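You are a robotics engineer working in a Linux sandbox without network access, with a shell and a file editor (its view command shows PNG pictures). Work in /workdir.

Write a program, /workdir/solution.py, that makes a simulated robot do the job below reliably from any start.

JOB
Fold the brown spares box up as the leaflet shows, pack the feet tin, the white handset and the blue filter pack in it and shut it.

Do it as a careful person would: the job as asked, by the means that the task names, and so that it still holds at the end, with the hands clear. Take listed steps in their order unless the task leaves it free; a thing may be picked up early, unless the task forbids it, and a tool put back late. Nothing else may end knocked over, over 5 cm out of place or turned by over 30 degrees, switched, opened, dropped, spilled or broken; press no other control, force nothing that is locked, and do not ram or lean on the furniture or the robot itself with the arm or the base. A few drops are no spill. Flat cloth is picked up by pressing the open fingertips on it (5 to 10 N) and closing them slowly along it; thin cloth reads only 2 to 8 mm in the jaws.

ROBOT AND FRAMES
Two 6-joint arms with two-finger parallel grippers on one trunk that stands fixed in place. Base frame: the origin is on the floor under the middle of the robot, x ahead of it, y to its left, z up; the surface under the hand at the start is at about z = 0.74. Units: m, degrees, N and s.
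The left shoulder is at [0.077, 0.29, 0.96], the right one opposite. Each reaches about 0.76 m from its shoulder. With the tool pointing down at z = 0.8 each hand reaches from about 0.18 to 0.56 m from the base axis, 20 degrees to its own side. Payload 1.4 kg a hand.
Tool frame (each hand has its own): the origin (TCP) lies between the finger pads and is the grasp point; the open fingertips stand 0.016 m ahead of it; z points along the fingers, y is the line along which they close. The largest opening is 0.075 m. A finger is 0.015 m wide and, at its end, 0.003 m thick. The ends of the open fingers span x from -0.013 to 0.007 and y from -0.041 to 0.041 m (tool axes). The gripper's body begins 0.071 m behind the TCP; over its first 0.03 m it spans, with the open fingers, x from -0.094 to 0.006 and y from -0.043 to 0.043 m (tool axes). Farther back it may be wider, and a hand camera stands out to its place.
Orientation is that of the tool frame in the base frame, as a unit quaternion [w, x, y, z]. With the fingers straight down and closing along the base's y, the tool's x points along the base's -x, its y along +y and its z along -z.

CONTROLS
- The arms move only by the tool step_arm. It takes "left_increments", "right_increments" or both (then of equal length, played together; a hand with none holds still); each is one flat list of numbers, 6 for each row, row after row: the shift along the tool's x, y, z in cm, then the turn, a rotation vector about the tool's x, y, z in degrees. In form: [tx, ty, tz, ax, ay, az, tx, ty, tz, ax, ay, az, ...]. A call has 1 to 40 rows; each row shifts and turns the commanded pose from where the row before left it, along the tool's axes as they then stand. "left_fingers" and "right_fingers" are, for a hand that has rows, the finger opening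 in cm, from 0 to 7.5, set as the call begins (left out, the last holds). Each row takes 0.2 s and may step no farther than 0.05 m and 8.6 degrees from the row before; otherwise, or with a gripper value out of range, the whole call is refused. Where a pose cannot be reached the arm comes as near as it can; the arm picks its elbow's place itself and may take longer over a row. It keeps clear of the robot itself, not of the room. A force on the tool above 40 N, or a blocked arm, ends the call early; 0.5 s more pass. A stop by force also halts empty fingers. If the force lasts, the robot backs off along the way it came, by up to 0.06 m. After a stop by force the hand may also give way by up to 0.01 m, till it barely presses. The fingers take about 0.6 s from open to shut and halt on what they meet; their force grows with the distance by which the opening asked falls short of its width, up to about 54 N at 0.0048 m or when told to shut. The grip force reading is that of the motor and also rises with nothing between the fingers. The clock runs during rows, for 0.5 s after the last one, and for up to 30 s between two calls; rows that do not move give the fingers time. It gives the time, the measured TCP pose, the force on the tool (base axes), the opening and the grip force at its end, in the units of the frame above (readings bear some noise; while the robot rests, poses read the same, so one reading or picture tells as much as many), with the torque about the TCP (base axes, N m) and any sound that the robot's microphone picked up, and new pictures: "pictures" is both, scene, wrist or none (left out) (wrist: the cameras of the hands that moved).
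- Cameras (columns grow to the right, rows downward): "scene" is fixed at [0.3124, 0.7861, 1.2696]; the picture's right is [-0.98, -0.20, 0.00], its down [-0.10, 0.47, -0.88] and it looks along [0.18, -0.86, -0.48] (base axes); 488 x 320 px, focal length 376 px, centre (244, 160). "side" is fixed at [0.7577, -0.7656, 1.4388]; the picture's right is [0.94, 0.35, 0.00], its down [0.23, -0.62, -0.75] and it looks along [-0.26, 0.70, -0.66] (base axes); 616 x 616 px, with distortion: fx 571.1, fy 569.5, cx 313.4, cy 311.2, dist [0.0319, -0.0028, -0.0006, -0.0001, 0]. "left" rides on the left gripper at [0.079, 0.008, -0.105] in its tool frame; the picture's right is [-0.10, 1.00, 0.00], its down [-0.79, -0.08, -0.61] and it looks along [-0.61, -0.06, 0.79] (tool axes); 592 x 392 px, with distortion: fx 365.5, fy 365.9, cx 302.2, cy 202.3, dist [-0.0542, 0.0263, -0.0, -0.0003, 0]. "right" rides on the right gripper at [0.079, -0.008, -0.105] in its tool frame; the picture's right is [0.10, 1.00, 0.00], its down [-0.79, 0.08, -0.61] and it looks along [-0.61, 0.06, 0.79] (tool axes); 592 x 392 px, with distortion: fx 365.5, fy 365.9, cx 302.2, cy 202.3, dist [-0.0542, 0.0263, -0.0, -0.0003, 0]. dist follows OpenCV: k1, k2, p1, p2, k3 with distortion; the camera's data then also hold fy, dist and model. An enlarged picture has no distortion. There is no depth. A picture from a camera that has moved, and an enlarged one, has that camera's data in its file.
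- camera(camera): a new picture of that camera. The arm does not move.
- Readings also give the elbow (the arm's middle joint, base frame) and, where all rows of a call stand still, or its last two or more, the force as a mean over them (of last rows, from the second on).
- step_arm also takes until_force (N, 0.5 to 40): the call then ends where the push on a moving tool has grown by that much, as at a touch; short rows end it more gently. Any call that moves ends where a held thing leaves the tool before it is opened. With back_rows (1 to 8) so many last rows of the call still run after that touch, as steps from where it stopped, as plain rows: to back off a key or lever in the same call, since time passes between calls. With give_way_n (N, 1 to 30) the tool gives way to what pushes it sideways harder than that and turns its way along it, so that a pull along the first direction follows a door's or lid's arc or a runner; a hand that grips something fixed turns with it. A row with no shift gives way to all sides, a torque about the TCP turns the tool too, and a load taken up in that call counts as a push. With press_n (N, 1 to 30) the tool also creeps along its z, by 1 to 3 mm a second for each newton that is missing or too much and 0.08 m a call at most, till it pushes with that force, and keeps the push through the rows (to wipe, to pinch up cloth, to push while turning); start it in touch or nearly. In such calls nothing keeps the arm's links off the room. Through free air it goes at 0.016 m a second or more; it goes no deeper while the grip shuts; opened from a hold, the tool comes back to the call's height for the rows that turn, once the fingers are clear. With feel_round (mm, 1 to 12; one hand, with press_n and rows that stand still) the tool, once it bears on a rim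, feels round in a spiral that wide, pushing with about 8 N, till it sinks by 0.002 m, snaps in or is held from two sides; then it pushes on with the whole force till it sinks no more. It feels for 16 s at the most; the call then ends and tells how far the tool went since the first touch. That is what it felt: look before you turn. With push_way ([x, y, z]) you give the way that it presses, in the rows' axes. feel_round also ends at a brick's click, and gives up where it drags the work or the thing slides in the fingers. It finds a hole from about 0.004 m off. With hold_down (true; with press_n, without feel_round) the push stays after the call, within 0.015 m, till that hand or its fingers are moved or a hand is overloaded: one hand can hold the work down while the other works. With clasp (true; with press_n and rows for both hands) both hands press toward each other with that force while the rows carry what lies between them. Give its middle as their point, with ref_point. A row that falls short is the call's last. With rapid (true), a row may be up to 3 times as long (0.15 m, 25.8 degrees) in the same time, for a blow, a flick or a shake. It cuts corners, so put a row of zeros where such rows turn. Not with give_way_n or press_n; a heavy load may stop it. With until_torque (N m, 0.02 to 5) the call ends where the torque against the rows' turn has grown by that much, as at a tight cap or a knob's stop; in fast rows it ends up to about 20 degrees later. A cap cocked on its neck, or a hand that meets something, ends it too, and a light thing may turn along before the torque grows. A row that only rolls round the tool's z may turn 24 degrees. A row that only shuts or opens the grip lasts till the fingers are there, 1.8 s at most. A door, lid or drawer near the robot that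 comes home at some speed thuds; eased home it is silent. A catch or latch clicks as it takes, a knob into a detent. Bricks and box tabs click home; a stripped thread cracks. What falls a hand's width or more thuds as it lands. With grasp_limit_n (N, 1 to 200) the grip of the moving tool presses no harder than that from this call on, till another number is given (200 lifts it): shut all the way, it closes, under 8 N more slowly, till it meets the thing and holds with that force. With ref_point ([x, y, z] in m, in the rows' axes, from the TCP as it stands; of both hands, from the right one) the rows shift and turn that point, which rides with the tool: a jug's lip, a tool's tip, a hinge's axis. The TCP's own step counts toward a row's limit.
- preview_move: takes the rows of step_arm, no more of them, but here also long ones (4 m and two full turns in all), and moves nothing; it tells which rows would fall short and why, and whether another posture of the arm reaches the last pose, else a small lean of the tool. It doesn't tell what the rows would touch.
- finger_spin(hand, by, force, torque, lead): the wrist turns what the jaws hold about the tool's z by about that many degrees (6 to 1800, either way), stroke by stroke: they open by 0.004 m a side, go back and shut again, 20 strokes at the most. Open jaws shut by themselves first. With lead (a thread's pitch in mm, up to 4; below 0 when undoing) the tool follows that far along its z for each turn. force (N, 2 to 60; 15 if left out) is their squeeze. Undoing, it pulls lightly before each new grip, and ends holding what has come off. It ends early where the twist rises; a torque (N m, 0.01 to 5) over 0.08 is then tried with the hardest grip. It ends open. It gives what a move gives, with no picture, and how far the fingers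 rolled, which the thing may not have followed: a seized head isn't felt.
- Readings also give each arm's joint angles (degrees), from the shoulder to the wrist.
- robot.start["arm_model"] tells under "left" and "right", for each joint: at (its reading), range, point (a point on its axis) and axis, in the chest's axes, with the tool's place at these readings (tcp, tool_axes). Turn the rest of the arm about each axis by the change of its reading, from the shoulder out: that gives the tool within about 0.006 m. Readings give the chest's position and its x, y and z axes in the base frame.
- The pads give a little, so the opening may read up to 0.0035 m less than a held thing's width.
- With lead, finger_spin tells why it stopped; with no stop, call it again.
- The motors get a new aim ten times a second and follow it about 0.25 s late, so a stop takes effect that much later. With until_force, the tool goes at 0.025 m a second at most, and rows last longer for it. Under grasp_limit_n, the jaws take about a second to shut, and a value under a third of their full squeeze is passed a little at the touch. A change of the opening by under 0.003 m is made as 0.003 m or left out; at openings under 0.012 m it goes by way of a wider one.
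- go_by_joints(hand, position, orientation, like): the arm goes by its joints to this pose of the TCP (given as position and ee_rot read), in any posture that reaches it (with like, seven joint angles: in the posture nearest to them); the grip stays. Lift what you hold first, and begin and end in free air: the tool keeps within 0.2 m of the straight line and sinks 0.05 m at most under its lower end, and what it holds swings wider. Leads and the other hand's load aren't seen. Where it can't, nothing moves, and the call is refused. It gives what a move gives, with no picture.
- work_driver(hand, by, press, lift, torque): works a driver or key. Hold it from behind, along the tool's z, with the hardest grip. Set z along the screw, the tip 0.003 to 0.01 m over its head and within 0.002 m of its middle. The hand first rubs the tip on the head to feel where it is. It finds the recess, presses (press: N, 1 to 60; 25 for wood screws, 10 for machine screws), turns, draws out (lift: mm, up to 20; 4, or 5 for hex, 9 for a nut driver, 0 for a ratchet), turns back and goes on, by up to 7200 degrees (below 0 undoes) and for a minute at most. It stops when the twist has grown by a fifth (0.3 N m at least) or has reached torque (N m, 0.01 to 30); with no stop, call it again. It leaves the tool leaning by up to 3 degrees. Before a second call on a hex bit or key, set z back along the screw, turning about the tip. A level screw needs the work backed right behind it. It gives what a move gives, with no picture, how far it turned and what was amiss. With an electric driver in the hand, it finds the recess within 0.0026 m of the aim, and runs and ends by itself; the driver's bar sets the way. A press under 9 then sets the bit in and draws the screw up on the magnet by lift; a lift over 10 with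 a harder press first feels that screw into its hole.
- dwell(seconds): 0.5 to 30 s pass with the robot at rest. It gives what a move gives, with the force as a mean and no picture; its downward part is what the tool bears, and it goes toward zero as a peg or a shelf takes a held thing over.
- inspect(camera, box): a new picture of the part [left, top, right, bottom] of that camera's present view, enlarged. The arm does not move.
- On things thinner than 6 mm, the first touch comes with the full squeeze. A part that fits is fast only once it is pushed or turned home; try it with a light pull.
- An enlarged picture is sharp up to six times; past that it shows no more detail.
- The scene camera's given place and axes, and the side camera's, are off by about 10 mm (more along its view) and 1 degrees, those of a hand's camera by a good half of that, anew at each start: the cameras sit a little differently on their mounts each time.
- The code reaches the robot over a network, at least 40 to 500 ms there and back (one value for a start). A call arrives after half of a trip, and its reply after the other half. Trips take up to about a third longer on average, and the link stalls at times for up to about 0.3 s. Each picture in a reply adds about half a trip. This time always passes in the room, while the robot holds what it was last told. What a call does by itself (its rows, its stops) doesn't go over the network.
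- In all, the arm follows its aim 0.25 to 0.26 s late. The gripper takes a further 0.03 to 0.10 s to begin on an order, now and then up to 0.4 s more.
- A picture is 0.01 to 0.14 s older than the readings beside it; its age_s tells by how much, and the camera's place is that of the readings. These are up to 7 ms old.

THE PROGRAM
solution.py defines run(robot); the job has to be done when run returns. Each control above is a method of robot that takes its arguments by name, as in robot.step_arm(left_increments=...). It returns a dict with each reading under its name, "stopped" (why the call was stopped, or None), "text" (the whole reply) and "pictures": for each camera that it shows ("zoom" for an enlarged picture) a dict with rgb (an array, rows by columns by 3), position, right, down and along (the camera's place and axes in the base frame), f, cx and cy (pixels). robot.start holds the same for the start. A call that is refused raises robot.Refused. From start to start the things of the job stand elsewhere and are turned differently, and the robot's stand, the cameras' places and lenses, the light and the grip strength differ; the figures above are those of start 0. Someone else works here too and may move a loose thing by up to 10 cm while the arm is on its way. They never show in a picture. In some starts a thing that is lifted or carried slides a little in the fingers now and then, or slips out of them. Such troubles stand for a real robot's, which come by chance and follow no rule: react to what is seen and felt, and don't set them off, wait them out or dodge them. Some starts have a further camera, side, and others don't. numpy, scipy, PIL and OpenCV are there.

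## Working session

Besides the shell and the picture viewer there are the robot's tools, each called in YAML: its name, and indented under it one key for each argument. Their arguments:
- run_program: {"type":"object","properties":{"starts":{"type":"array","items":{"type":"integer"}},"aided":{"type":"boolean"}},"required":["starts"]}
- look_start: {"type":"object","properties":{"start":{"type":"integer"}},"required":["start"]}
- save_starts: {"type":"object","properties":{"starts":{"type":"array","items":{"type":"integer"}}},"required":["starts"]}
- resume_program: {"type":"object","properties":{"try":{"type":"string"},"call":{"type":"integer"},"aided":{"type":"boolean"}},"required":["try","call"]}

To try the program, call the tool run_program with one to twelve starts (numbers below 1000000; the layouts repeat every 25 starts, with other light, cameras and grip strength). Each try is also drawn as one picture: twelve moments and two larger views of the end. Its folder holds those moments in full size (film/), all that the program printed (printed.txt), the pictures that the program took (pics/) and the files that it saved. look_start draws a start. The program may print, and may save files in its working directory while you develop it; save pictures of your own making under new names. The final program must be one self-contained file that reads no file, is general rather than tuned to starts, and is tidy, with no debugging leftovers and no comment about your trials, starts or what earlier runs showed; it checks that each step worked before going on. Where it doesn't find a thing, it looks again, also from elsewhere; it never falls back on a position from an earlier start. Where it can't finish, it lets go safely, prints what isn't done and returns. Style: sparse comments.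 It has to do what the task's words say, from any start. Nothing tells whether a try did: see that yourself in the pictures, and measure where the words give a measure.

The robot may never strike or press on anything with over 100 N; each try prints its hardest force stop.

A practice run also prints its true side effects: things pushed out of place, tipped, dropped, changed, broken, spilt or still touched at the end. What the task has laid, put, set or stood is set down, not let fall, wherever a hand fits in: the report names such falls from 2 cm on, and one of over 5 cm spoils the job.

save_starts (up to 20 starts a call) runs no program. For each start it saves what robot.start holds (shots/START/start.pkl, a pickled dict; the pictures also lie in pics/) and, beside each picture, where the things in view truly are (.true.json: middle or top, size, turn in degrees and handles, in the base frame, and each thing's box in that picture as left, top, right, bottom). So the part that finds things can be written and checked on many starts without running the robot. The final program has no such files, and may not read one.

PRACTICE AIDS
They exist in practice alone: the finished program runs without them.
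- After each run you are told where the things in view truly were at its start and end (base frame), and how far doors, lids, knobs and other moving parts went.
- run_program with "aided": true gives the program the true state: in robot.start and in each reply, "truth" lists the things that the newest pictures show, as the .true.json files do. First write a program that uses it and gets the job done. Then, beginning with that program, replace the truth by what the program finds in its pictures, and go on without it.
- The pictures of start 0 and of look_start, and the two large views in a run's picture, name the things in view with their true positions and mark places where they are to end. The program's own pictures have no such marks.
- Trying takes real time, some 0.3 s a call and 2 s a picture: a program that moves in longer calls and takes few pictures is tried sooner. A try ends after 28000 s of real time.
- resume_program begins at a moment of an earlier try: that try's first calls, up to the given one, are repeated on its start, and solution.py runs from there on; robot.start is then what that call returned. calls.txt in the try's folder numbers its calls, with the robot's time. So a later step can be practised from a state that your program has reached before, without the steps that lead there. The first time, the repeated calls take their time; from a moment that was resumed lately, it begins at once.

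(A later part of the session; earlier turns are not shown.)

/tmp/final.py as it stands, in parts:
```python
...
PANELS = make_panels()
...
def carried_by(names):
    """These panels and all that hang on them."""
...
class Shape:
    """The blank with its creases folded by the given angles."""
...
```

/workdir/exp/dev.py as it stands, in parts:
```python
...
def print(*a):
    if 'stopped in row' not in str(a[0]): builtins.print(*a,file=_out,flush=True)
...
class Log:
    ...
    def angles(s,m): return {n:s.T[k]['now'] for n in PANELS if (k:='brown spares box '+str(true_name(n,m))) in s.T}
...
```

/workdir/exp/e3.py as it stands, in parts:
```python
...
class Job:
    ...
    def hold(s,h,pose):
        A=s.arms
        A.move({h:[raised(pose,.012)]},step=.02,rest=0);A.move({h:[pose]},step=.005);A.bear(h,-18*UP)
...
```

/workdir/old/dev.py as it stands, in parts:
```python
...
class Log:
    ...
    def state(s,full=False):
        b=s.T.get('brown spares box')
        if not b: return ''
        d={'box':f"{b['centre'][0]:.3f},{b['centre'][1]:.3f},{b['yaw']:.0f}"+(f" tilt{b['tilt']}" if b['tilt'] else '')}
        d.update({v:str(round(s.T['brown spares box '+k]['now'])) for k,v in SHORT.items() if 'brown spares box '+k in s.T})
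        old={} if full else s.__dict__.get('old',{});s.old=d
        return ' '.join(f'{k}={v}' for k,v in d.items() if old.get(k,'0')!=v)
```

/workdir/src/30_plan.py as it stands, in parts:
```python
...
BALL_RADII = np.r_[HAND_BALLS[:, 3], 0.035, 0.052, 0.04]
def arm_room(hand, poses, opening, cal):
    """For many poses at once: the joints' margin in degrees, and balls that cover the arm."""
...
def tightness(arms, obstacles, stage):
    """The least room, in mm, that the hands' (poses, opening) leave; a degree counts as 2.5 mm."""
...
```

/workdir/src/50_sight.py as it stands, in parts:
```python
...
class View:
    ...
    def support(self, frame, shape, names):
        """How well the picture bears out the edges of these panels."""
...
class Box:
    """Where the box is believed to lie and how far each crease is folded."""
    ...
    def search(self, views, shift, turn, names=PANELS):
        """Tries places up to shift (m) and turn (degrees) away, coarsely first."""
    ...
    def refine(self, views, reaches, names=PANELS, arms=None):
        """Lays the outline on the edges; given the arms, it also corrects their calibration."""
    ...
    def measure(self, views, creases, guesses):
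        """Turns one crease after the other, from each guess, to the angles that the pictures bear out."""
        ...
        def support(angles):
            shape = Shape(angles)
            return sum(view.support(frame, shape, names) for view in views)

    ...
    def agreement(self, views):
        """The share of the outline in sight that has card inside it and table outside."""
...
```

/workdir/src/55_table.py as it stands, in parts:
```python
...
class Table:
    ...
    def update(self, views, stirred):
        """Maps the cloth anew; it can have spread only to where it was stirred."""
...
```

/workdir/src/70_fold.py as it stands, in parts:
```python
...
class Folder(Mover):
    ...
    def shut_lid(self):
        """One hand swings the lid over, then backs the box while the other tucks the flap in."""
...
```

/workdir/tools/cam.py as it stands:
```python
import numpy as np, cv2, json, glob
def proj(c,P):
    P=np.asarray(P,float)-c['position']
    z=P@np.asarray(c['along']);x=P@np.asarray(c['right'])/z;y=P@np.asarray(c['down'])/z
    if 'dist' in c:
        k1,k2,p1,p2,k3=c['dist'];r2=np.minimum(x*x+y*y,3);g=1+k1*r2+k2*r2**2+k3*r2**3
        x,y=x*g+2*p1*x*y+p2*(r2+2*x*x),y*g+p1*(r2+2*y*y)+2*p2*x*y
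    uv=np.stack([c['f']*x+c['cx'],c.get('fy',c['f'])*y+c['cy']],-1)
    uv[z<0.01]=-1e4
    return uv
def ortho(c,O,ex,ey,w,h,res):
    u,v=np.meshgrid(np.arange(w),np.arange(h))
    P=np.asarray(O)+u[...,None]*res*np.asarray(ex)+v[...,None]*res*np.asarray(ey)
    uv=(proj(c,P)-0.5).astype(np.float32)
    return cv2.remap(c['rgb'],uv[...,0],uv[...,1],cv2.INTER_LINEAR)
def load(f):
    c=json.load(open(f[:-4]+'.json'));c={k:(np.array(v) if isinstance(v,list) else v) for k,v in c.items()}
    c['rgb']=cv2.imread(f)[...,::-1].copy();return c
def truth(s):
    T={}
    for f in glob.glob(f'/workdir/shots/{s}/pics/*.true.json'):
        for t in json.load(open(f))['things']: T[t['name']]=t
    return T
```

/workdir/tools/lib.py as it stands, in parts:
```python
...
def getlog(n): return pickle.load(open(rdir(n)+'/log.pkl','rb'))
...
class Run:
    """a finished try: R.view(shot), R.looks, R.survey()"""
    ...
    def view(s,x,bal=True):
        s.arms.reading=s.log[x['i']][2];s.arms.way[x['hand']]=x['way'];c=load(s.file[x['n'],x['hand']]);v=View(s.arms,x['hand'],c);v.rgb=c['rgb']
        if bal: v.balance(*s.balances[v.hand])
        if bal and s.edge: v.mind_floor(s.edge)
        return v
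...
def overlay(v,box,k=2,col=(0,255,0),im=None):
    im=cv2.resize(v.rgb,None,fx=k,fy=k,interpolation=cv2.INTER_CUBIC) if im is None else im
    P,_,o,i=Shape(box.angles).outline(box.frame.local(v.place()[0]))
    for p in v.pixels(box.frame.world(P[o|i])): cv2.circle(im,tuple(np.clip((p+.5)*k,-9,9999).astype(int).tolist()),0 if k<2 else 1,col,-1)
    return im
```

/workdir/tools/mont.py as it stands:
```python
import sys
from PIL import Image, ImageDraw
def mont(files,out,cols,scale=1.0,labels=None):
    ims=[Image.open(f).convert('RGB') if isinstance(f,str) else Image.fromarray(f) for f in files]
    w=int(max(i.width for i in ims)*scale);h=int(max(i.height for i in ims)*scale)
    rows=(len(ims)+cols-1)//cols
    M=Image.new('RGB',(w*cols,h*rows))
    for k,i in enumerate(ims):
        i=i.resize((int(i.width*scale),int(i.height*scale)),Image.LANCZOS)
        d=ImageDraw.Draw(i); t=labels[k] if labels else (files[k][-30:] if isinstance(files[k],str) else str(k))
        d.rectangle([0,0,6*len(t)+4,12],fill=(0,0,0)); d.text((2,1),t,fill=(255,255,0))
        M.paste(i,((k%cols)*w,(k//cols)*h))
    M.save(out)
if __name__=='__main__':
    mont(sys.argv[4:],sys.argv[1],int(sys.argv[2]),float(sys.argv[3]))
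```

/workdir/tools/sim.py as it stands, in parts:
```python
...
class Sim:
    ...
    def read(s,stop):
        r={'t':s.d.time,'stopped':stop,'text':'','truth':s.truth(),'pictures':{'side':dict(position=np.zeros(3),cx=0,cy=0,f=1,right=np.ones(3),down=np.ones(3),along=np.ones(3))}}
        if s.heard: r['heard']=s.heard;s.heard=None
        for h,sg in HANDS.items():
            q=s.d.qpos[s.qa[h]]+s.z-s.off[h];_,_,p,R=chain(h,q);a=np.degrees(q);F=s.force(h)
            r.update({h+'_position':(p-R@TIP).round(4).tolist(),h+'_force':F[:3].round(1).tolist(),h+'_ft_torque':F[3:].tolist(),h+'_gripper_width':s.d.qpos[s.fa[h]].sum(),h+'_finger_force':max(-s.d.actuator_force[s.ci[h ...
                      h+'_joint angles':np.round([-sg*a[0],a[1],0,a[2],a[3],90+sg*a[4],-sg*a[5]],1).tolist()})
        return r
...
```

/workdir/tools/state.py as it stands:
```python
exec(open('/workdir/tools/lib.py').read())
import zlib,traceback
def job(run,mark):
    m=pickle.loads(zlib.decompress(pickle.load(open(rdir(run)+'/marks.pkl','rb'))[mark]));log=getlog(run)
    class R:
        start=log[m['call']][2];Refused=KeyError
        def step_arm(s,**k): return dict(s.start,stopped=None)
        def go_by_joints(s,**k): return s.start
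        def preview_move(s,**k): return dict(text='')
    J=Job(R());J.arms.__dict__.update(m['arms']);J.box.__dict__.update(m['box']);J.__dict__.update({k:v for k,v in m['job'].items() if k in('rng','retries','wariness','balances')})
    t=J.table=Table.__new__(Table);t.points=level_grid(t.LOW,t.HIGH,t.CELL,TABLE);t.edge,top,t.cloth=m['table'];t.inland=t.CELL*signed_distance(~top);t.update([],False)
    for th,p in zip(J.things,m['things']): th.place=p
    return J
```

View /workdir/view/b160.png

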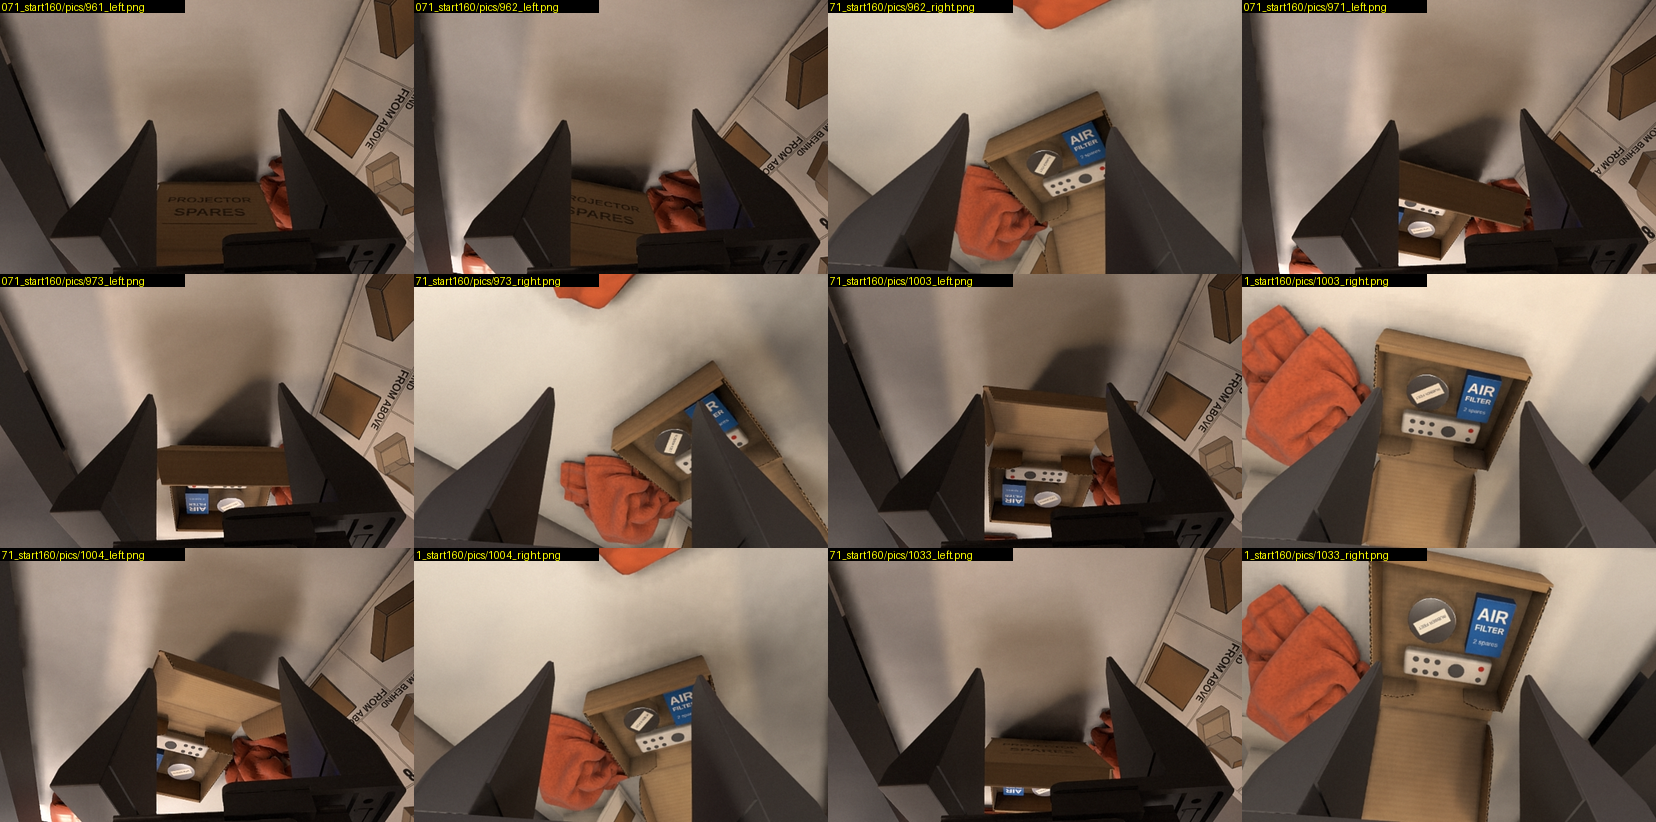

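```bash
cd /workdir; tail -22 runs/067_start110/out.txt; cat tools/lib.py | head -40; python3 - <<'E'
exec(open('/workdir/tools/lib.py').read())
log=getlog('067.110')
for i,(n,k,r) in enumerate(log):
    if any('out of reach' in key for key in r) and i>600:
        print(i,n,{a:(len(b)//6 if isinstance(b,list) else b) for a,b in k.items()}); print(r['text'][:1500])
        for j in range(i-4,i+3):
            n,k,r=log[j];print(j,n,{a:(len(b)//6 if isinstance(b,list) else b) for a,b in k.items()},r['left_position'],r['right_position'])
E
```

```text
610 folding > at=404,-91,91.9 wN=80   
629 folding > at=403,-92,92.0 wN=88   
652 park >    
667 folding > at=403,-90,92.0 flap=10 !flap=18  
685 folding > at=403,-86,92.0 flap=34   
== creased 703 57min
685 folding > at=403,-87,92.1 eFb=87   
722 fetch > at=403,-92,92.3  tin=431,-116,0 
741 fetch > at=404,-92,92.3  hand=400,-51,-177 
759 fetch > at=403,-92,92.3  pack=362,-114,93 
== packed 776 59min
776 slide 386,-100,90.0 > at=402,-93,92.3   
785 raise_back_wall > eNb=89 eFb=90   
785 raise_back_wall > at=401,-94,94.3 back=16 lid=8 flap=50 !back=24 !lid=-0 !flap=55  
shutting the lid: right hand out of reach, approached as far as the arm can: row 4 (row 4: the arm would meet the other arm; short by 0.006 m and 0.0 degrees)
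808 shut_lid > at=401,-107,93.2 back=50 lid=27 flap=58 !back=78 !lid=32 tin=428,-130,0 hand=397,-65,-177 pack=359,-129,94 
829 slide 394,-92,90.0 > at=392,-80,89.5  tin=427,-120,0!417,-105,36 hand=397,-55,-177!392,-38,180 pack=348,-98,90 
839 slide 386,-100,90.0 >   tin=434,-100,0!417,-105,36 hand=404,-34,-177!392,-38,180 pack=355,-77,90!349,-108,-89 
848 slide 390,-100,90.0 > at=393,-88,89.7  tin=437,-87,0!417,-113,36 hand=407,-21,-177!391,-46,180 pack=358,-63,90!350,-117,-89 
858 shut_lid > at=393,-101,89.4 back=88 lid=91 flap=66 !flap=87 tin=438,-100,0!418,-126,36 hand=408,-34,-177!392,-58,179 pack=359,-76,90!350,-128,-90 
== shut 888 65min
end 19:05 20:10 888 cpu 159 at=393,-101,89.2 front=89 ridge=89 inner=90 back=87 lid=93 flap=87 sN=89 wN=88 eNf=90 eNb=89 sF=89 wF=88 eFf=90 eFb=89
import sys,glob,pickle,json
sys.path.insert(0,'/workdir/tools')
for _f in sorted(glob.glob('/workdir/src/[0-8]*.py')): exec(compile(open(_f).read(),_f,'exec'))
np.set_printoptions(precision=2,suppress=True,linewidth=200)
from mont import mont
from cam import load,truth
def q2R(q): return Rotation.from_quat([q[1],q[2],q[3],q[0]]).as_matrix()
def rdir(n): n=str(n).replace('.','_start');return sorted(glob.glob('/workdir/runs/'+n+'*'*('_' not in n)))[-1]
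def getlog(n): return pickle.load(open(rdir(n)+'/log.pkl','rb'))
def rpose(r,h): R=q2R(r[h+'_ee_rot']);return np.array(r[h+'_position'])+R@TIP,R
class FakeArms(Arms):
    def __init__(s,cal): s.cal=dict(cal);s.way={};s.goal={h:None for h in HANDS}
class Run:
    """a finished try: R.view(shot), R.looks, R.survey()"""
    def __init__(s,n):
        s.dir=rdir(n);s.__dict__.update(pickle.load(open(s.dir+'/looks.pkl','rb')));s.log=getlog(n);s.arms=FakeArms(s.cal);s.file={}
        import zlib;m=[pickle.loads(zlib.decompress(x)) for x in list(pickle.load(open(s.dir+'/marks.pkl','rb')).values())[:1]];s.edge=m[0]['table'][0] if m and 'table' in m[0] else None
        for h in HANDS:
            F=sorted(glob.glob(s.dir+f'/pics/*_{h}.png'),key=lambda f:int(f.split('/')[-1].split('_')[0]));S=[x for x in s.shots if x['hand']==h]
            for x,f in zip(S,F[len(F)-len(S):]): s.file[x['n'],h]=f
    def view(s,x,bal=True):
        s.arms.reading=s.log[x['i']][2];s.arms.way[x['hand']]=x['way'];c=load(s.file[x['n'],x['hand']]);v=View(s.arms,x['hand'],c);v.rgb=c['rgb']
        if bal: v.balance(*s.balances[v.hand])
        if bal and s.edge: v.mind_floor(s.edge)
        return v
    def survey(s): return [s.view(x) for x in s.shots[:2*len(SURVEY)]]
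def overlay(v,box,k=2,col=(0,255,0),im=None):
    im=cv2.resize(v.rgb,None,fx=k,fy=k,interpolation=cv2.INTER_CUBIC) if im is None else im
    P,_,o,i=Shape(box.angles).outline(box.frame.local(v.place()[0]))
    for p in v.pixels(box.frame.world(P[o|i])): cv2.circle(im,tuple(np.clip((p+.5)*k,-9,9999).astype(int).tolist()),0 if k<2 else 1,col,-1)
    return im
819 step_arm {'right_increments': 6, 'right_fingers': 3.0}
t: 1627.0
left_position: [0.4117, -0.1085, 0.8661]
left_ee_rot: [0.028, -0.054, 0.989, -0.138]
left_force: [-3.6, 4.2, 0.8]
left_ft_torque: [0.01, 0.08, -0.02]
left_gripper_width: 0.0
left_finger_force: 40.6
left_joint angles: [43.1, 63.6, 0.0, 35.2, 67.5, 81.5, 50.4]
left_elbow: [0.247, 0.125, 1.077]
right_position: [0.4184, -0.165, 0.9122]
right_ee_rot: [0.026, -0.099, 0.961, 0.258]
right_force: [-0.1, -0.9, -1.3]
right_ft_torque: [0.02, -0.04, 0.04]
right_gripper_width: 0.0301
right_finger_force: 0.2
right_joint angles: [8.4, 30.3, 0.0, 85.7, 59.1, 60.4, -2.0]
right_elbow: [0.2112, -0.278, 1.188]
right hand out of reach, approached as far as the arm can: row 4 (row 4: the arm would meet the other arm; short by 0.006 m and 0.0 degrees)
right joints allow a turn about the tool's z of: [120.0, 0.0]
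chest position: [-0.0001, 0.0001, 0.9602]
chest axes: [[1.0, 0.0, 0.0], [0.0, 1.0, 0.0], [0.0, 0.0, 1.0]]
stops so far: 1, the hardest at 40 N
815 step_arm {'left_increments': 35} [0.4104, -0.0818, 0.8974] [0.4352, -0.123, 0.7796]
816 step_arm {'right_increments': 3} [0.4104, -0.0819, 0.8974] [0.4353, -0.1219, 0.7833]
817 step_arm {'right_increments': 10} [0.4103, -0.082, 0.8973] [0.4259, -0.2403, 0.8653]
818 step_arm {'left_increments': 5} [0.4117, -0.1083, 0.8661] [0.4246, -0.2415, 0.8646]
819 step_arm {'right_increments': 6, 'right_fingers': 3.0} [0.4117, -0.1085, 0.8661] [0.4184, -0.165, 0.9122]
820 step_arm {'right_increments': 2} [0.4117, -0.1086, 0.866] [0.4183, -0.1657, 0.9157]
821 step_arm {'right_increments': 3, 'right_fingers': 6.01} [0.4118, -0.1087, 0.866] [0.4183, -0.1657, 0.9159]
```

```bash
cd /workdir; P=runs/071_start152/pics; ls $P | grep right.png | sort -n | tr '\n' ' '; echo; awk '{printf "%s:%s:%s ", $1,$2,($4=="step_arm"?"":"g")} END{print ""}' runs/071_start152/calls.txt; for s in 27 52 77 102; do echo == $s; grep -v "^  plan" runs/067_start$s/out.txt | head -22; done
```

```text
000_right.png 003_right.png 004_right.png 006_right.png 007_right.png 009_right.png 010_right.png 012_right.png 013_right.png 015_right.png 016_right.png 018_right.png 019_right.png 021_right.png 029_right.png 031_right.png 036_right.png 071_right.png 073_right.png 078_right.png 085_right.png 087_right.png 091_right.png 121_right.png 123_right.png 127_right.png 134_right.png 135_right.png 140_right.png 170_right.png 171_right.png 176_right.png 187_right.png 188_right.png 192_right.png 223_right.png 224_right.png 225_right.png 226_right.png 231_right.png 237_right.png 238_right.png 243_right.png 264_right.png 265_right.png 270_right.png 
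1:0.8:g 2:1.7:g 3:4.9: 4:8.2: 5:12.6: 6:15.8: 7:19.2: 8:21.6: 9:24.9: 10:27.1: 11:30.3: 12:33.5: 13:35.7: 14:39.2: 15:42.2: 16:60.2: 17:61.5: 18:64.0: 19:67.1: 20:69.2: 21:72.5: 22:75.0: 23:76.2:g 24:77.0:g 25:80.5: 26:83.6: 27:87.6: 28:91.2: 29:92.9: 30:94.3: 31:96.6: 32:99.4: 33:100.9: 34:102.5: 35:104.0: 36:110.6: 37:111.8: 38:113.5: 39:114.9: 40:116.3: 41:119.8: 42:123.2: 43:126.7: 44:130.1: 45:131.4: 46:132.4: 47:133.8: 48:135.3: 49:136.3: 50:137.8: 51:139.0: 52:139.9:g 53:140.8:g 54:144.1: 55:146.5: 56:147.7:g 57:148.5:g 58:151.8: 59:155.0: 60:159.3: 61:160.5: 62:163.0: 63:166.7: 64:168.7: 65:171.8: 66:174.3: 67:175.4:g 68:176.3:g 69:179.6: 70:182.7: 71:186.3: 72:189.9: 73:191.6: 74:193.0: 75:195.2: 76:198.1: 77:199.5: 78:201.2: 79:202.6: 80:205.7: 81:206.9: 82:208.5: 83:210.0: 84:211.4: 85:214.8: 86:216.3: 87:217.3: 88:218.8: 89:220.4: 90:221.5: 91:223.0: 92:224.4: 93:225.7: 94:226.6:g 95:227.4:g 96:232.5: 97:234.9: 98:236.0:g 99:236.9:g 100:240.1: 101:243.2: 102:247.4: 103:248.6: 104:251.1: 105:253.3: 106:255.4: 107:259.5: 108:262.0: 109:263.1:g 110:263.9:g 111:267.1: 112:270.2: 113:273.6: 114:277.3: 115:278.9: 116:280.3: 117:282.6: 118:285.2: 119:286.7: 120:288.3: 121:289.7: 122:296.4: 123:297.6: 124:299.2: 125:300.8: 126:302.2: 127:305.7: 128:309.1: 129:310.4: 130:311.4: 131:312.9: 132:314.5: 133:315.5: 134:317.0: 135:318.4: 136:319.6: 137:320.6:g 138:321.4:g 139:326.4: 140:328.9: 141:330.0:g 142:330.8:g 143:334.1: 144:337.2: 145:341.4: 146:342.6: 147:344.5: 148:345.6: 149:347.0: 150:348.0: 151:349.5: 152:350.4:g 153:351.2:g 154:355.3: 155:357.7: 156:358.8:g 157:359.6:g 158:362.8: 159:365.9: 160:369.2: 161:372.8: 162:374.5: 163:375.9: 164:378.2: 165:380.9: 166:382.4: 167:384.0: 168:385.4: 169:388.5: 170:389.7: 171:391.4: 172:392.8: 173:394.2: 174:397.7: 175:401.1: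 176:404.6: 177:408.1: 178:409.9: 179:410.9: 180:412.3: 181:413.8: 182:414.8: 183:416.2: 184:417.5: 185:418.4:g 186:419.2:g 187:422.3: 188:424.8: 189:427.1: 190:429.6: 191:431.2:g 192:432.0:g 193:435.4: 194:439.4: 195:443.6: 196:444.9: 197:447.3: 198:449.6: 199:451.6: 200:454.7: 201:457.2: 202:458.3:g 203:459.2:g 204:462.3: 205:466.4: 206:469.8: 207:473.5: 208:475.2: 209:476.6: 210:478.8: 211:481.7: 212:483.3: 213:484.9: 214:486.4: 215:489.6: 216:490.9: 217:492.5: 218:493.9: 219:495.2: 220:496.6: 221:498.6: 222:500.5: 223:501.9: 224:503.4: 225:506.5: 226:509.0: 227:510.1:g 228:510.9:g 229:514.1: 230:517.2: 
== 27
variant 1
found 485,-99,-63.1 agree 0.99 486,-96,-63.0 edge 0.271 tin=345,265,0 hand=560,229,44 pack=680,-518,120
== survey 15 1min
15 slide 445,-79,-68.8 > at=450,-77,-69.7   
26 tug 590,-153,1 at 616,-173,1 > at=450,-71,-69.5   
54 slide 410,-51,-75.2 > at=414,-50,-77.1   
65 tug 545,-121,1 at 577,-110,1 > at=410,-51,-78.5  ORAN-3-40 
97 slide 390,-31,-84.2 > at=389,-26,-84.5   
== free 108 46min
end 19:05 19:51 108 cpu 28 at=390,-27,-84.4 eNf=1 sF=1 wF=1 eFf=1 eFb=1
== 52
variant 2
found 484,-99,-63.0 agree 0.99 486,-96,-63.0 edge 0.271 tin=345,264,0 hand=560,229,44 pack=680,-518,120
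== survey 15 1min
15 slide 444,-79,-68.7 > at=448,-76,-69.2   
26 tug 591,-155,1 at 616,-170,1 > at=448,-75,-68.8   
53 slide 408,-55,-74.6 > at=413,-55,-76.4   
   STOP [('tug', 1412)] +80  the held thing left the tool; the commanded pose is
64 tug 546,-124,1 at 577,-113,1 > at=405,-59,-80.7  ORAN-47+16 
95 slide 365,-39,-86.5 > at=370,-36,-86.9   
   STOP [('tug', 1412)] +122  the force on the tool passed its limit at 40 N (the
106 tug 496,-120,1 at 520,-119,1 > at=390,-51,-92.9  ORAN-74+20 
137 slide 370,-31,-98.7 > at=369,-26,-98.3   
148 tug 481,-132,1 at 499,-131,1 > at=373,-38,-100.4  ORAN-59+4 
== free 178 64min
end 19:04 20:08 178 cpu 35 at=375,-39,-100.4 sN=1 eNf=1 wF=1 eFb=1
== 77
variant 3
found 484,-100,-63.2 agree 0.99 486,-96,-63.0 edge 0.271 tin=345,264,0 hand=560,228,44 pack=678,-518,122
== survey 15 1min
15 slide 444,-80,-68.9 > at=451,-79,-68.8   
26 tug 592,-143,1 at 628,-143,1 > at=451,-83,-68.7   
51 slide 411,-63,-74.5 > at=416,-62,-76.5   
62 tug 550,-126,1 at 577,-113,1 > at=443,-93,-85.3  ORAN-21-10 FOLD-1-14 
92 slide 403,-73,-88.2 > at=409,-71,-89.2   
   STOP [('tug', 1412)] +120  the force on the tool passed its limit at 40 N (the
103 tug 526,-158,1 at 556,-158,1 > at=437,-93,-95.2  ORAN-31-13 
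135 slide 397,-73,-95.2 > at=405,-70,-96.5   
146 tug 519,-178,1 at 538,-179,1 > at=408,-75,-99.0  ORAN-20-32 
== free 174 61min
end 19:05 20:06 174 cpu 36 at=408,-75,-99.0 eNf=1 sF=1 wF=1
== 102
variant 4
found 485,-99,-63.0 agree 0.99 486,-96,-63.0 edge 0.271 tin=345,264,0 hand=561,229,44 pack=681,-518,120
== survey 15 1min
15 slide 445,-79,-68.7 > at=454,-79,-68.2   
26 tug 597,-143,1 at 631,-143,1 > at=453,-79,-68.4   
51 slide 413,-59,-74.1 > at=420,-58,-75.4   
   STOP [('tug', 1412)] +78  the arm was blocked; the commanded pose is now the 
62 tug 555,-120,1 at 583,-107,1 > at=421,-65,-79.1  ORAN-31+5 
93 slide 381,-45,-84.8 > at=386,-41,-84.6   
   STOP [('tug', 1412)] +121  the arm was blocked; the commanded pose is now the 
104 tug 512,-120,1 at 538,-116,1 > at=408,-61,-89.1  ORAN-59+13 agree 0.83/4
136 slide 378,-41,-94.8 > at=376,-40,-95.3   
147 tug 486,-137,1 at 511,-140,1 > at=428,-73,-97.5  ORAN-68+5 agree 0.97/8
180 slide 388,-53,-100.4 > at=391,-49,-100.7   
191 tug 496,-158,1 at 517,-161,1 > at=419,-77,-102.2  ORAN-71-6 
FAILED getting the cloth off the box
end 19:04 20:12 222 cpu 42 at=420,-78,-102.0 front=1 flap=1 sN=1 wN=1 eNf=1 sF=4 wF=1
```

```bash
cd /workdir; export OMP_NUM_THREADS=1; cat > /tmp/u1.py <<'E'
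exec(open('/workdir/tools/state.py').read())
import os
# clearance between the hands in each logged closing, from the joint readings' commands
for d in sorted(glob.glob('/workdir/runs/0[56]*_start*/out.txt')):
    L=[l for l in open(d) if 'shut_lid >' in l]
    if not L: continue
    run=d.split('/')[-2].replace('_start','.');n=int(L[0].split()[0])
    try: J=job(run,n)
    except Exception as e: print(run,'skip',repr(e)[:50]);continue
    for t in J.things: t.packed=True
    rec=[];pl=J.plan
    def plan(*a,**k):
        J.c=pl(*a,**k);return J.c
    J.plan=plan
    J.begin_held=lambda *a:None;J.arms.bear=lambda *a,**k:None;J.arms.move=lambda *a,**k:None
    last={}
    def go(h,*p,**k): rec.append((h,p,k));last[h]=p[-1]
    J.go=go;J.arms.pose=lambda h:last[h][:2] if h in last else J.c.hold[:2]
    try: J.shut_lid()
    except Exception as e: print(run,repr(e));continue
    i=[k for k,r in enumerate(rec) if r[2].get('fingers')==30][0]
    b=[r for r in rec[:i] if r[0]==J.back_hand][-1][1][-1]
    def gap(p):
        A=[arm_room(h,[x],o,J.arms.cal[h])[1].reshape(-1,3) for h,x,o in((J.back_hand,b,0),(J.front_hand,p,30))]
        return 1000*(cdist(*A)-BALL_RADII[:,None]-BALL_RADII).min()-10
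    print(run,J.box.mirror,'flap',round(J.box.angles['flap']),'x %.0f lean %.0f lx %.0f room %.0f'%(J.c.x,J.c.lean,J.c.lean_x,J.c.room),'gaps',[round(gap(p)) for p in rec[i][1]+rec[i+1][1]],'all',[round(tightness(J.arms,[],{J.front_hand:([p],30)})) for p in rec[i][1]],len(L),flush=True)
E
timeout 170 python3 /tmp/u1.py > /tmp/u1.txt 2>&1 &
cat > /tmp/u2.py <<'E'
exec(open('/workdir/tools/lib.py').read())
import time
R=Run('067.110')
for L in R.looks:
    if L['hoped']==(89,91,88):
        V=[R.view(x) for x in L['shots']];lid=list(L['creases'])
        for name,extra in (('old',[]),('half',[[(L['before'][1][n]+h)/2 for n,h in zip(lid,L['hoped'])]]),('up',[(80,25,60)])):
            B=Box();B.mirror=L['mirror'];B.place=L['before'][0].copy();B.angles.update(L['before'][1]);t=time.time()
            steady=[n for n in PANELS if n not in carried_by(lid)]
            B.search(V,.024,7.2,steady);B.refine(V,(4,2),steady);B.measure(V,lid,[{}]+[dict(zip(lid,g)) for g in [L['hoped']]+extra]);B.refine(V,(2,))
            print(L['n'],name,[round(B.angles[n]) for n in lid],[round(L['true'][1][n]) for n in lid],'%.2f'%B.agreement(V),'%.1fs'%(time.time()-t))
E
python3 /tmp/u2.py; wait; cat /tmp/u1.txt
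```

```text
829 old [50, 27, -2] [78, 32, 54] 0.96 2.8s
829 half [44, 37, 81] [78, 32, 54] 0.95 4.3s
829 up [44, 37, 14] [78, 32, 54] 0.95 4.5s
888 old [88, 91, 66] [87, 93, 87] 0.96 3.0s
888 half [88, 91, 66] [87, 93, 87] 0.96 4.1s
888 up [88, 91, 66] [87, 93, 87] 0.96 4.3s
056.5 skip IndexError('list index out of range')
057.0 1 flap 46 x 2 lean -22 lx -3 room 25 gaps [13, 21, 7] all [75, 87] 1
059.11 1 flap 52 x 1 lean -21 lx -4 room 26 gaps [18, 20, 5] all [72, 84] 2
059.12 1 flap 48 x 4 lean -23 lx -1 room 25 gaps [32, 19, 8] all [62, 74] 1
059.3 1 flap 46 x -0 lean -21 lx -0 room 25 gaps [27, 16, 3] all [58, 71] 1
060.11 1 flap 48 x 0 lean -21 lx 0 room 25 gaps [12, 20, 6] all [71, 84] 1
060.23 1 flap 52 x 0 lean -20 lx -2 room 25 gaps [25, 17, 1] all [69, 75] 1
060.38 1 flap 50 x 0 lean -23 lx -6 room 25 gaps [22, 24, 8] all [73, 82] 1
061.26 1 flap 50 x 2 lean -22 lx -3 room 25 gaps [30, 17, 3] all [64, 77] 1
061.29 1 flap 52 x -0 lean -20 lx 0 room 25 gaps [15, 19, 4] all [90, 91] 1
061.31 1 flap 48 x 1 lean -20 lx -2 room 25 gaps [29, 16, 1] all [72, 84] 1
061.32 1 flap 48 x 0 lean -20 lx 0 room 25 gaps [29, 19, 6] all [71, 84] 4
061.33 1 flap 50 x -2 lean -22 lx -0 room 25 gaps [30, 15, 4] all [60, 72] 1
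061.34 1 flap 51 x 1 lean -21 lx -1 room 25 gaps [27, 17, 1] all [76, 88] 1
061.39 1 flap 50 x 2 lean -21 lx -2 room 25 gaps [22, 16, 2] all [73, 85] 1
061.42 1 flap 46 x -1 lean -21 lx -1 room 25 gaps [19, 14, 0] all [75, 87] 1
061.43 1 flap 50 x 0 lean -21 lx -3 room 25 gaps [27, 18, 3] all [67, 79] 1
061.46 1 flap 52 x 5 lean -25 lx -4 room 25 gaps [31, 16, 7] all [61, 74] 1
061.49 1 flap 48 x 1 lean -21 lx -2 room 25 gaps [8, 17, 8] all [73, 86] 1
063.122 1 flap 51 x 4 lean -23 lx -4 room 25 gaps [27, 20, 7] all [63, 76] 1
063.25 1 flap 49 x -1 lean -20 lx 0 room 25 gaps [6, 17, 9] all [80, 84] 1
063.40 1 flap 49 x -0 lean -20 lx 0 room 28 gaps [20, 12, -2] all [69, 81] 1
066.102 1 flap 50 x 0 lean -20 lx -1 room 25 gaps [24, 12, -3] all [71, 83] 1
066.52 1 flap 48 x 0 lean -20 lx -0 room 26 gaps [24, 11, -5] all [65, 77] 1
066.69 1 flap 45 x -0 lean -21 lx -4 room 26 gaps [25, 18, 7] all [65, 77] 1
066.77 1 flap 50 x -0 lean -19 lx -1 room 25 gaps [22, 12, -4] all [72, 84] 1
067.110 -1 flap 50 x -0 lean -20 lx -0 room 27 gaps [19, 16, 0] all [71, 84] 2
067.70 -1 flap 50 x 1 lean -20 lx 0 room 27 gaps [27, 17, 6] all [70, 83] 1
067.85 -1 flap 48 x -0 lean -20 lx -0 room 25 gaps [18, 16, 1] all [79, 92] 1
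067.95 -1 flap 48 x 1 lean -20 lx 0 room 26 gaps [25, 20, 8] all [63, 75] 1
```

```bash
cd /workdir; export OMP_NUM_THREADS=1; cat > /tmp/u3.py <<'E'
exec(open('/workdir/tools/lib.py').read())
R=Run('067.110');ims=[]
for L in R.looks:
    if L['n'] in (829,839,858):
        V=[R.view(x) for x in L['shots']]
        print(L['n'],{k:(round(L['after'][1][k]),round(L['true'][1][k])) for k in('back','lid','flap')},[x for x in L['fresh'] if 'lid' in x or 'back wall' in x])
        B=Box();B.mirror=L['mirror'];B.place=L['after'][0];B.angles.update(L['after'][1])
        T=Box();T.mirror=L['mirror'];T.place=L['true'][0];T.angles.update(L['after'][1]);T.angles.update({k:L['true'][1][k] for k in('back','lid','flap')})
        names=set(carried_by(['back'])+['base'])&set(PANELS)
        for b in (B,T): print([round(v.support(b.frame,Shape(b.angles),names)) for v in V],'%.2f'%b.agreement(V))
        for v in V[:4]: ims.append(overlay(v,T,1,(0,255,255),overlay(v,B,1,(0,255,0))))
mont(ims,'/workdir/view/c110.png',4,0.8)
E
python3 /tmp/u3.py; sed -n 1,128p src/50_sight.py
```

```text
829 {'back': (50, 78), 'lid': (27, 32), 'flap': (58, 54)} ['brown spares box left lid wing', 'brown spares box right lid wing', 'brown spares box lid flap', 'brown spares box lid']
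[46, 88, 35, 68] 0.96
[-4, 42, 8, 33] 0.59
839 {'back': (50, 47), 'lid': (27, 31), 'flap': (58, 54)} ['brown spares box left lid wing', 'brown spares box right lid wing', 'brown spares box lid flap', 'brown spares box lid']
[47, 87, 39, 71] 0.96
[46, 92, 37, 91] 0.95
858 {'back': (50, 48), 'lid': (27, 32), 'flap': (58, 54)} ['brown spares box left lid wing', 'brown spares box right lid wing', 'brown spares box lid flap', 'brown spares box lid']
[42, 89, 35, 72] 0.96
[43, 100, 37, 77] 0.95


# ---------------------------------------------------------------- seeing

def band(value, low, high, soft):
    """1 between low and high, fading to 0 over soft."""
    return np.clip(np.minimum(value - low, high - value) / soft + 1, 0, 1)


class View:
    """A picture from a hand's camera, with its colours taken relative to the table's."""

    def __init__(self, arms, hand, picture):
        self.arms, self.hand, self.q, self.way = arms, hand, arms.joints(hand), arms.way[hand].copy()
        self.cal = self.pose = None
        p, R = arms.read_pose(hand)
        axes = np.column_stack([picture[key] for key in ("right", "down", "along")])
        self.mount = R.T @ (picture["position"] - p), R.T @ axes
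        self.focal = vec(picture["f"], picture.get("fy", picture["f"]))
        self.centre = vec(picture["cx"], picture["cy"]) - 0.5
        self.lens = picture.get("dist", np.zeros(5))
        red, green, blue = np.log(cv2.GaussianBlur(np.float32(picture["rgb"]), (0, 0), 0.8) + 6).T
        self.colours = np.stack([(red + green + blue) / 3, red - blue, 2 * green - red - blue]).T.copy()

    def table_colour(self):
        x, y = np.mgrid[0.3:0.65:0.005, -0.4:0.5:0.005]
        colours = self.sample(self.colours, self.pixels(np.stack([x, y, 0 * x + TABLE], -1)))
        colours = colours[colours[..., 0] > 0]
        return np.median(colours[colours[:, 0] >= np.percentile(colours[:, 0], 80)], axis=0)

    def balance(self, table_colour, fingers):
        self.colours -= np.float32(table_colour)
        light, warm, green = self.colours.transpose(2, 0, 1)
        self.brown = band(warm, 0.3, 0.75, 0.12) * band(green, -0.04, 0.2, 0.08) * band(light, -1.7, 1, 0.3)
        self.card = self.brown * band(light, -1.3, 1, 0.3)
        self.table = band(warm, -0.15, 0.14, 0.12) * band(light, -0.9, 1, 0.4)
        self.cloth = band(warm, 0.5, 9, 0.15) * band(green, -9, -0.25, 0.15)
        self.clear = cv2.fillPoly(np.ones_like(self.card), fingers, 0)
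        self.card *= self.clear
        self.table *= self.clear

    def mind_floor(self, edge):
        """Beyond the table's edge, what is brown but dark is floor rather than card."""
        eye, axes = self.place()
        a, b, c = cross(vec(0, 1, 0), vec(edge, 0, TABLE) - eye) @ axes
        v, u = np.indices(self.card.shape)
        beyond = a * (u - self.centre[0]) / self.focal[0] + b * (v - self.centre[1]) / self.focal[1] + c > 0
        self.card[beyond] *= band(self.colours[beyond, 0], -0.8, 1, 0.2)

    def place(self, cal=None):
        cal = self.arms.cal[self.hand] if cal is None else cal
        if cal is not self.cal:
            p, R = true_pose(self.hand, self.q, cal, self.way)
            self.cal = cal
            self.pose = p + R @ (self.mount[0] + cal[11:14]), R @ exp_rot(cal[14:17]) @ self.mount[1]
        return self.pose

    def project(self, seen):
        """Pixels of points given in the camera's axes."""
        k1, k2, p1, p2, k3 = self.lens
        x, y = np.moveaxis(seen[..., :2] / np.maximum(seen[..., 2:], 1e-3), -1, 0)
        r2 = np.minimum(x * x + y * y, 2)
        gain = 1 + r2 * (k1 + r2 * (k2 + r2 * k3)) + np.clip(2 * p1 * y + 2 * p2 * x, -0.1, 0.1)
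        return np.stack([x * gain + p2 * r2, y * gain + p1 * r2], -1) * self.focal + self.centre

    def pixels(self, points):
        eye, axes = self.place()
        return self.project((points - eye) @ axes)

    @staticmethod
    def sample(image, pixels):
        grid = np.float32(np.clip(pixels, -9, 9999)).reshape(-1, pixels.shape[-2], 2)
        if grid.size == 0:
            return np.zeros(pixels.shape[:-1] + image.shape[2:])
        values = cv2.remap(image, grid, None, cv2.INTER_LINEAR)
        return values.reshape(pixels.shape[:-1] + image.shape[2:])

    def outline(self, frame, shape, names=PANELS):
        """Points of the box's outline against the table, and the way out from each."""
        points, aside, outer, _ = shape.outline(frame.local(self.place()[0]), names)
        return frame.world(points[outer]), aside[outer] @ frame.axes.T

    def across(self, points, aside, offsets):
        """The pixels on lines across an edge, and the lines' directions."""
        pixels = self.pixels(points)
        normals = self.pixels(points + 0.001 * aside) - pixels
        normals /= np.linalg.norm(normals, axis=1, keepdims=True) + 1e-9
        return pixels[:, None] + offsets[:, None] * normals[:, None], normals

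    def pull(self, frame, shape, names, reach):
        """Normal equations for the small motion that lays the outline on the edges seen near it."""
        points, aside = self.outline(frame, shape, names)
        offsets = np.arange(-reach - 3.0, reach + 3.1, 0.5)
        lines, normals = self.across(points, aside, offsets)
        warm = self.sample(self.colours, lines)[..., 1]
        drop = (warm[:, 4:-8] - warm[:, 8:-4]) * (self.sample(self.card, lines)[:, :-12] > 0.3)
        drop *= self.sample(self.table, lines)[:, 12:] > 0.3
        best = np.argmax(drop * (1 - 0.2 * (offsets[6:-6] / reach) ** 2), axis=1)
        rows = np.nonzero((drop.max(1) > 0.12) & (best > 0) & (best < drop.shape[1] - 1))[0]
        a, b, c = (warm[rows, best[rows] + i + 4] - warm[rows, best[rows] + i + 8] for i in (-1, 0, 1))
        miss = offsets[best[rows] + 6] + np.clip(0.25 * (c - a) / np.maximum(2 * b - a - c, 1e-3), -0.5, 0.5)
        eye, axes = self.place()
        seen = (points[rows] - eye) @ axes
        slope = np.stack([((self.project(seen + step) - self.project(seen)) * normals[rows]).sum(1)
                          for step in 1e-4 * np.eye(3)], 1) / 1e-4
        J = np.c_[slope, np.cross(seen, slope)]
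        weight = 0.3 / ((0.25 * reach) ** 2 + miss ** 2)
        return J.T @ (J * weight[:, None]), J.T @ (weight * miss)

    def support(self, frame, shape, names):
        """How well the picture bears out the edges of these panels."""
        points, aside, outer, inner = shape.outline(frame.local(self.place()[0]), names)
        lines, _ = self.across(frame.world(points), aside @ frame.axes.T, vec(-8, -4, -1.5, 1.5, 4, 8))
        card, brown, clear = (self.sample(image, lines) for image in (self.card, self.brown, self.clear))
        light = self.sample(self.colours, lines)[..., 0]
        inside = brown[:, 2::-1]
        outside = np.maximum(card[:, 3:], brown[:, 3:] * band(light[:, 2::-1] - light[:, 3:], -0.12, 0.12, 0.2))
        against_table = (1.8 * inside * (1 - outside) - 1 + 0.5 * inside * outside) * clear[:, 2::-1] * clear[:, 3:]
        step = np.abs(light[:, 3] - light[:, 2]) - 0.5 * np.abs(light[:, 4] - light[:, 3])
        against_card = (np.clip(step / 0.15, 0, 1) - 0.35 - (1 - brown[:, 1:4].max(1))) * clear[:, 1] * clear[:, 4]
        return against_table[outer].mean(1).sum() + against_card[inner].sum()


def camera_balance(views):
    """The table's colour in a camera, and the outlines of the fingers, which are dark in every view."""
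    colour = np.median([view.table_colour() for view in views], axis=0)
    dark = np.percentile([view.colours[..., 0] for view in views], 85, axis=0) < colour[0] - 0.8
    fingers = cv2.dilate(cv2.erode(np.uint8(dark), np.ones((3, 3))), np.ones((11, 11)))
```

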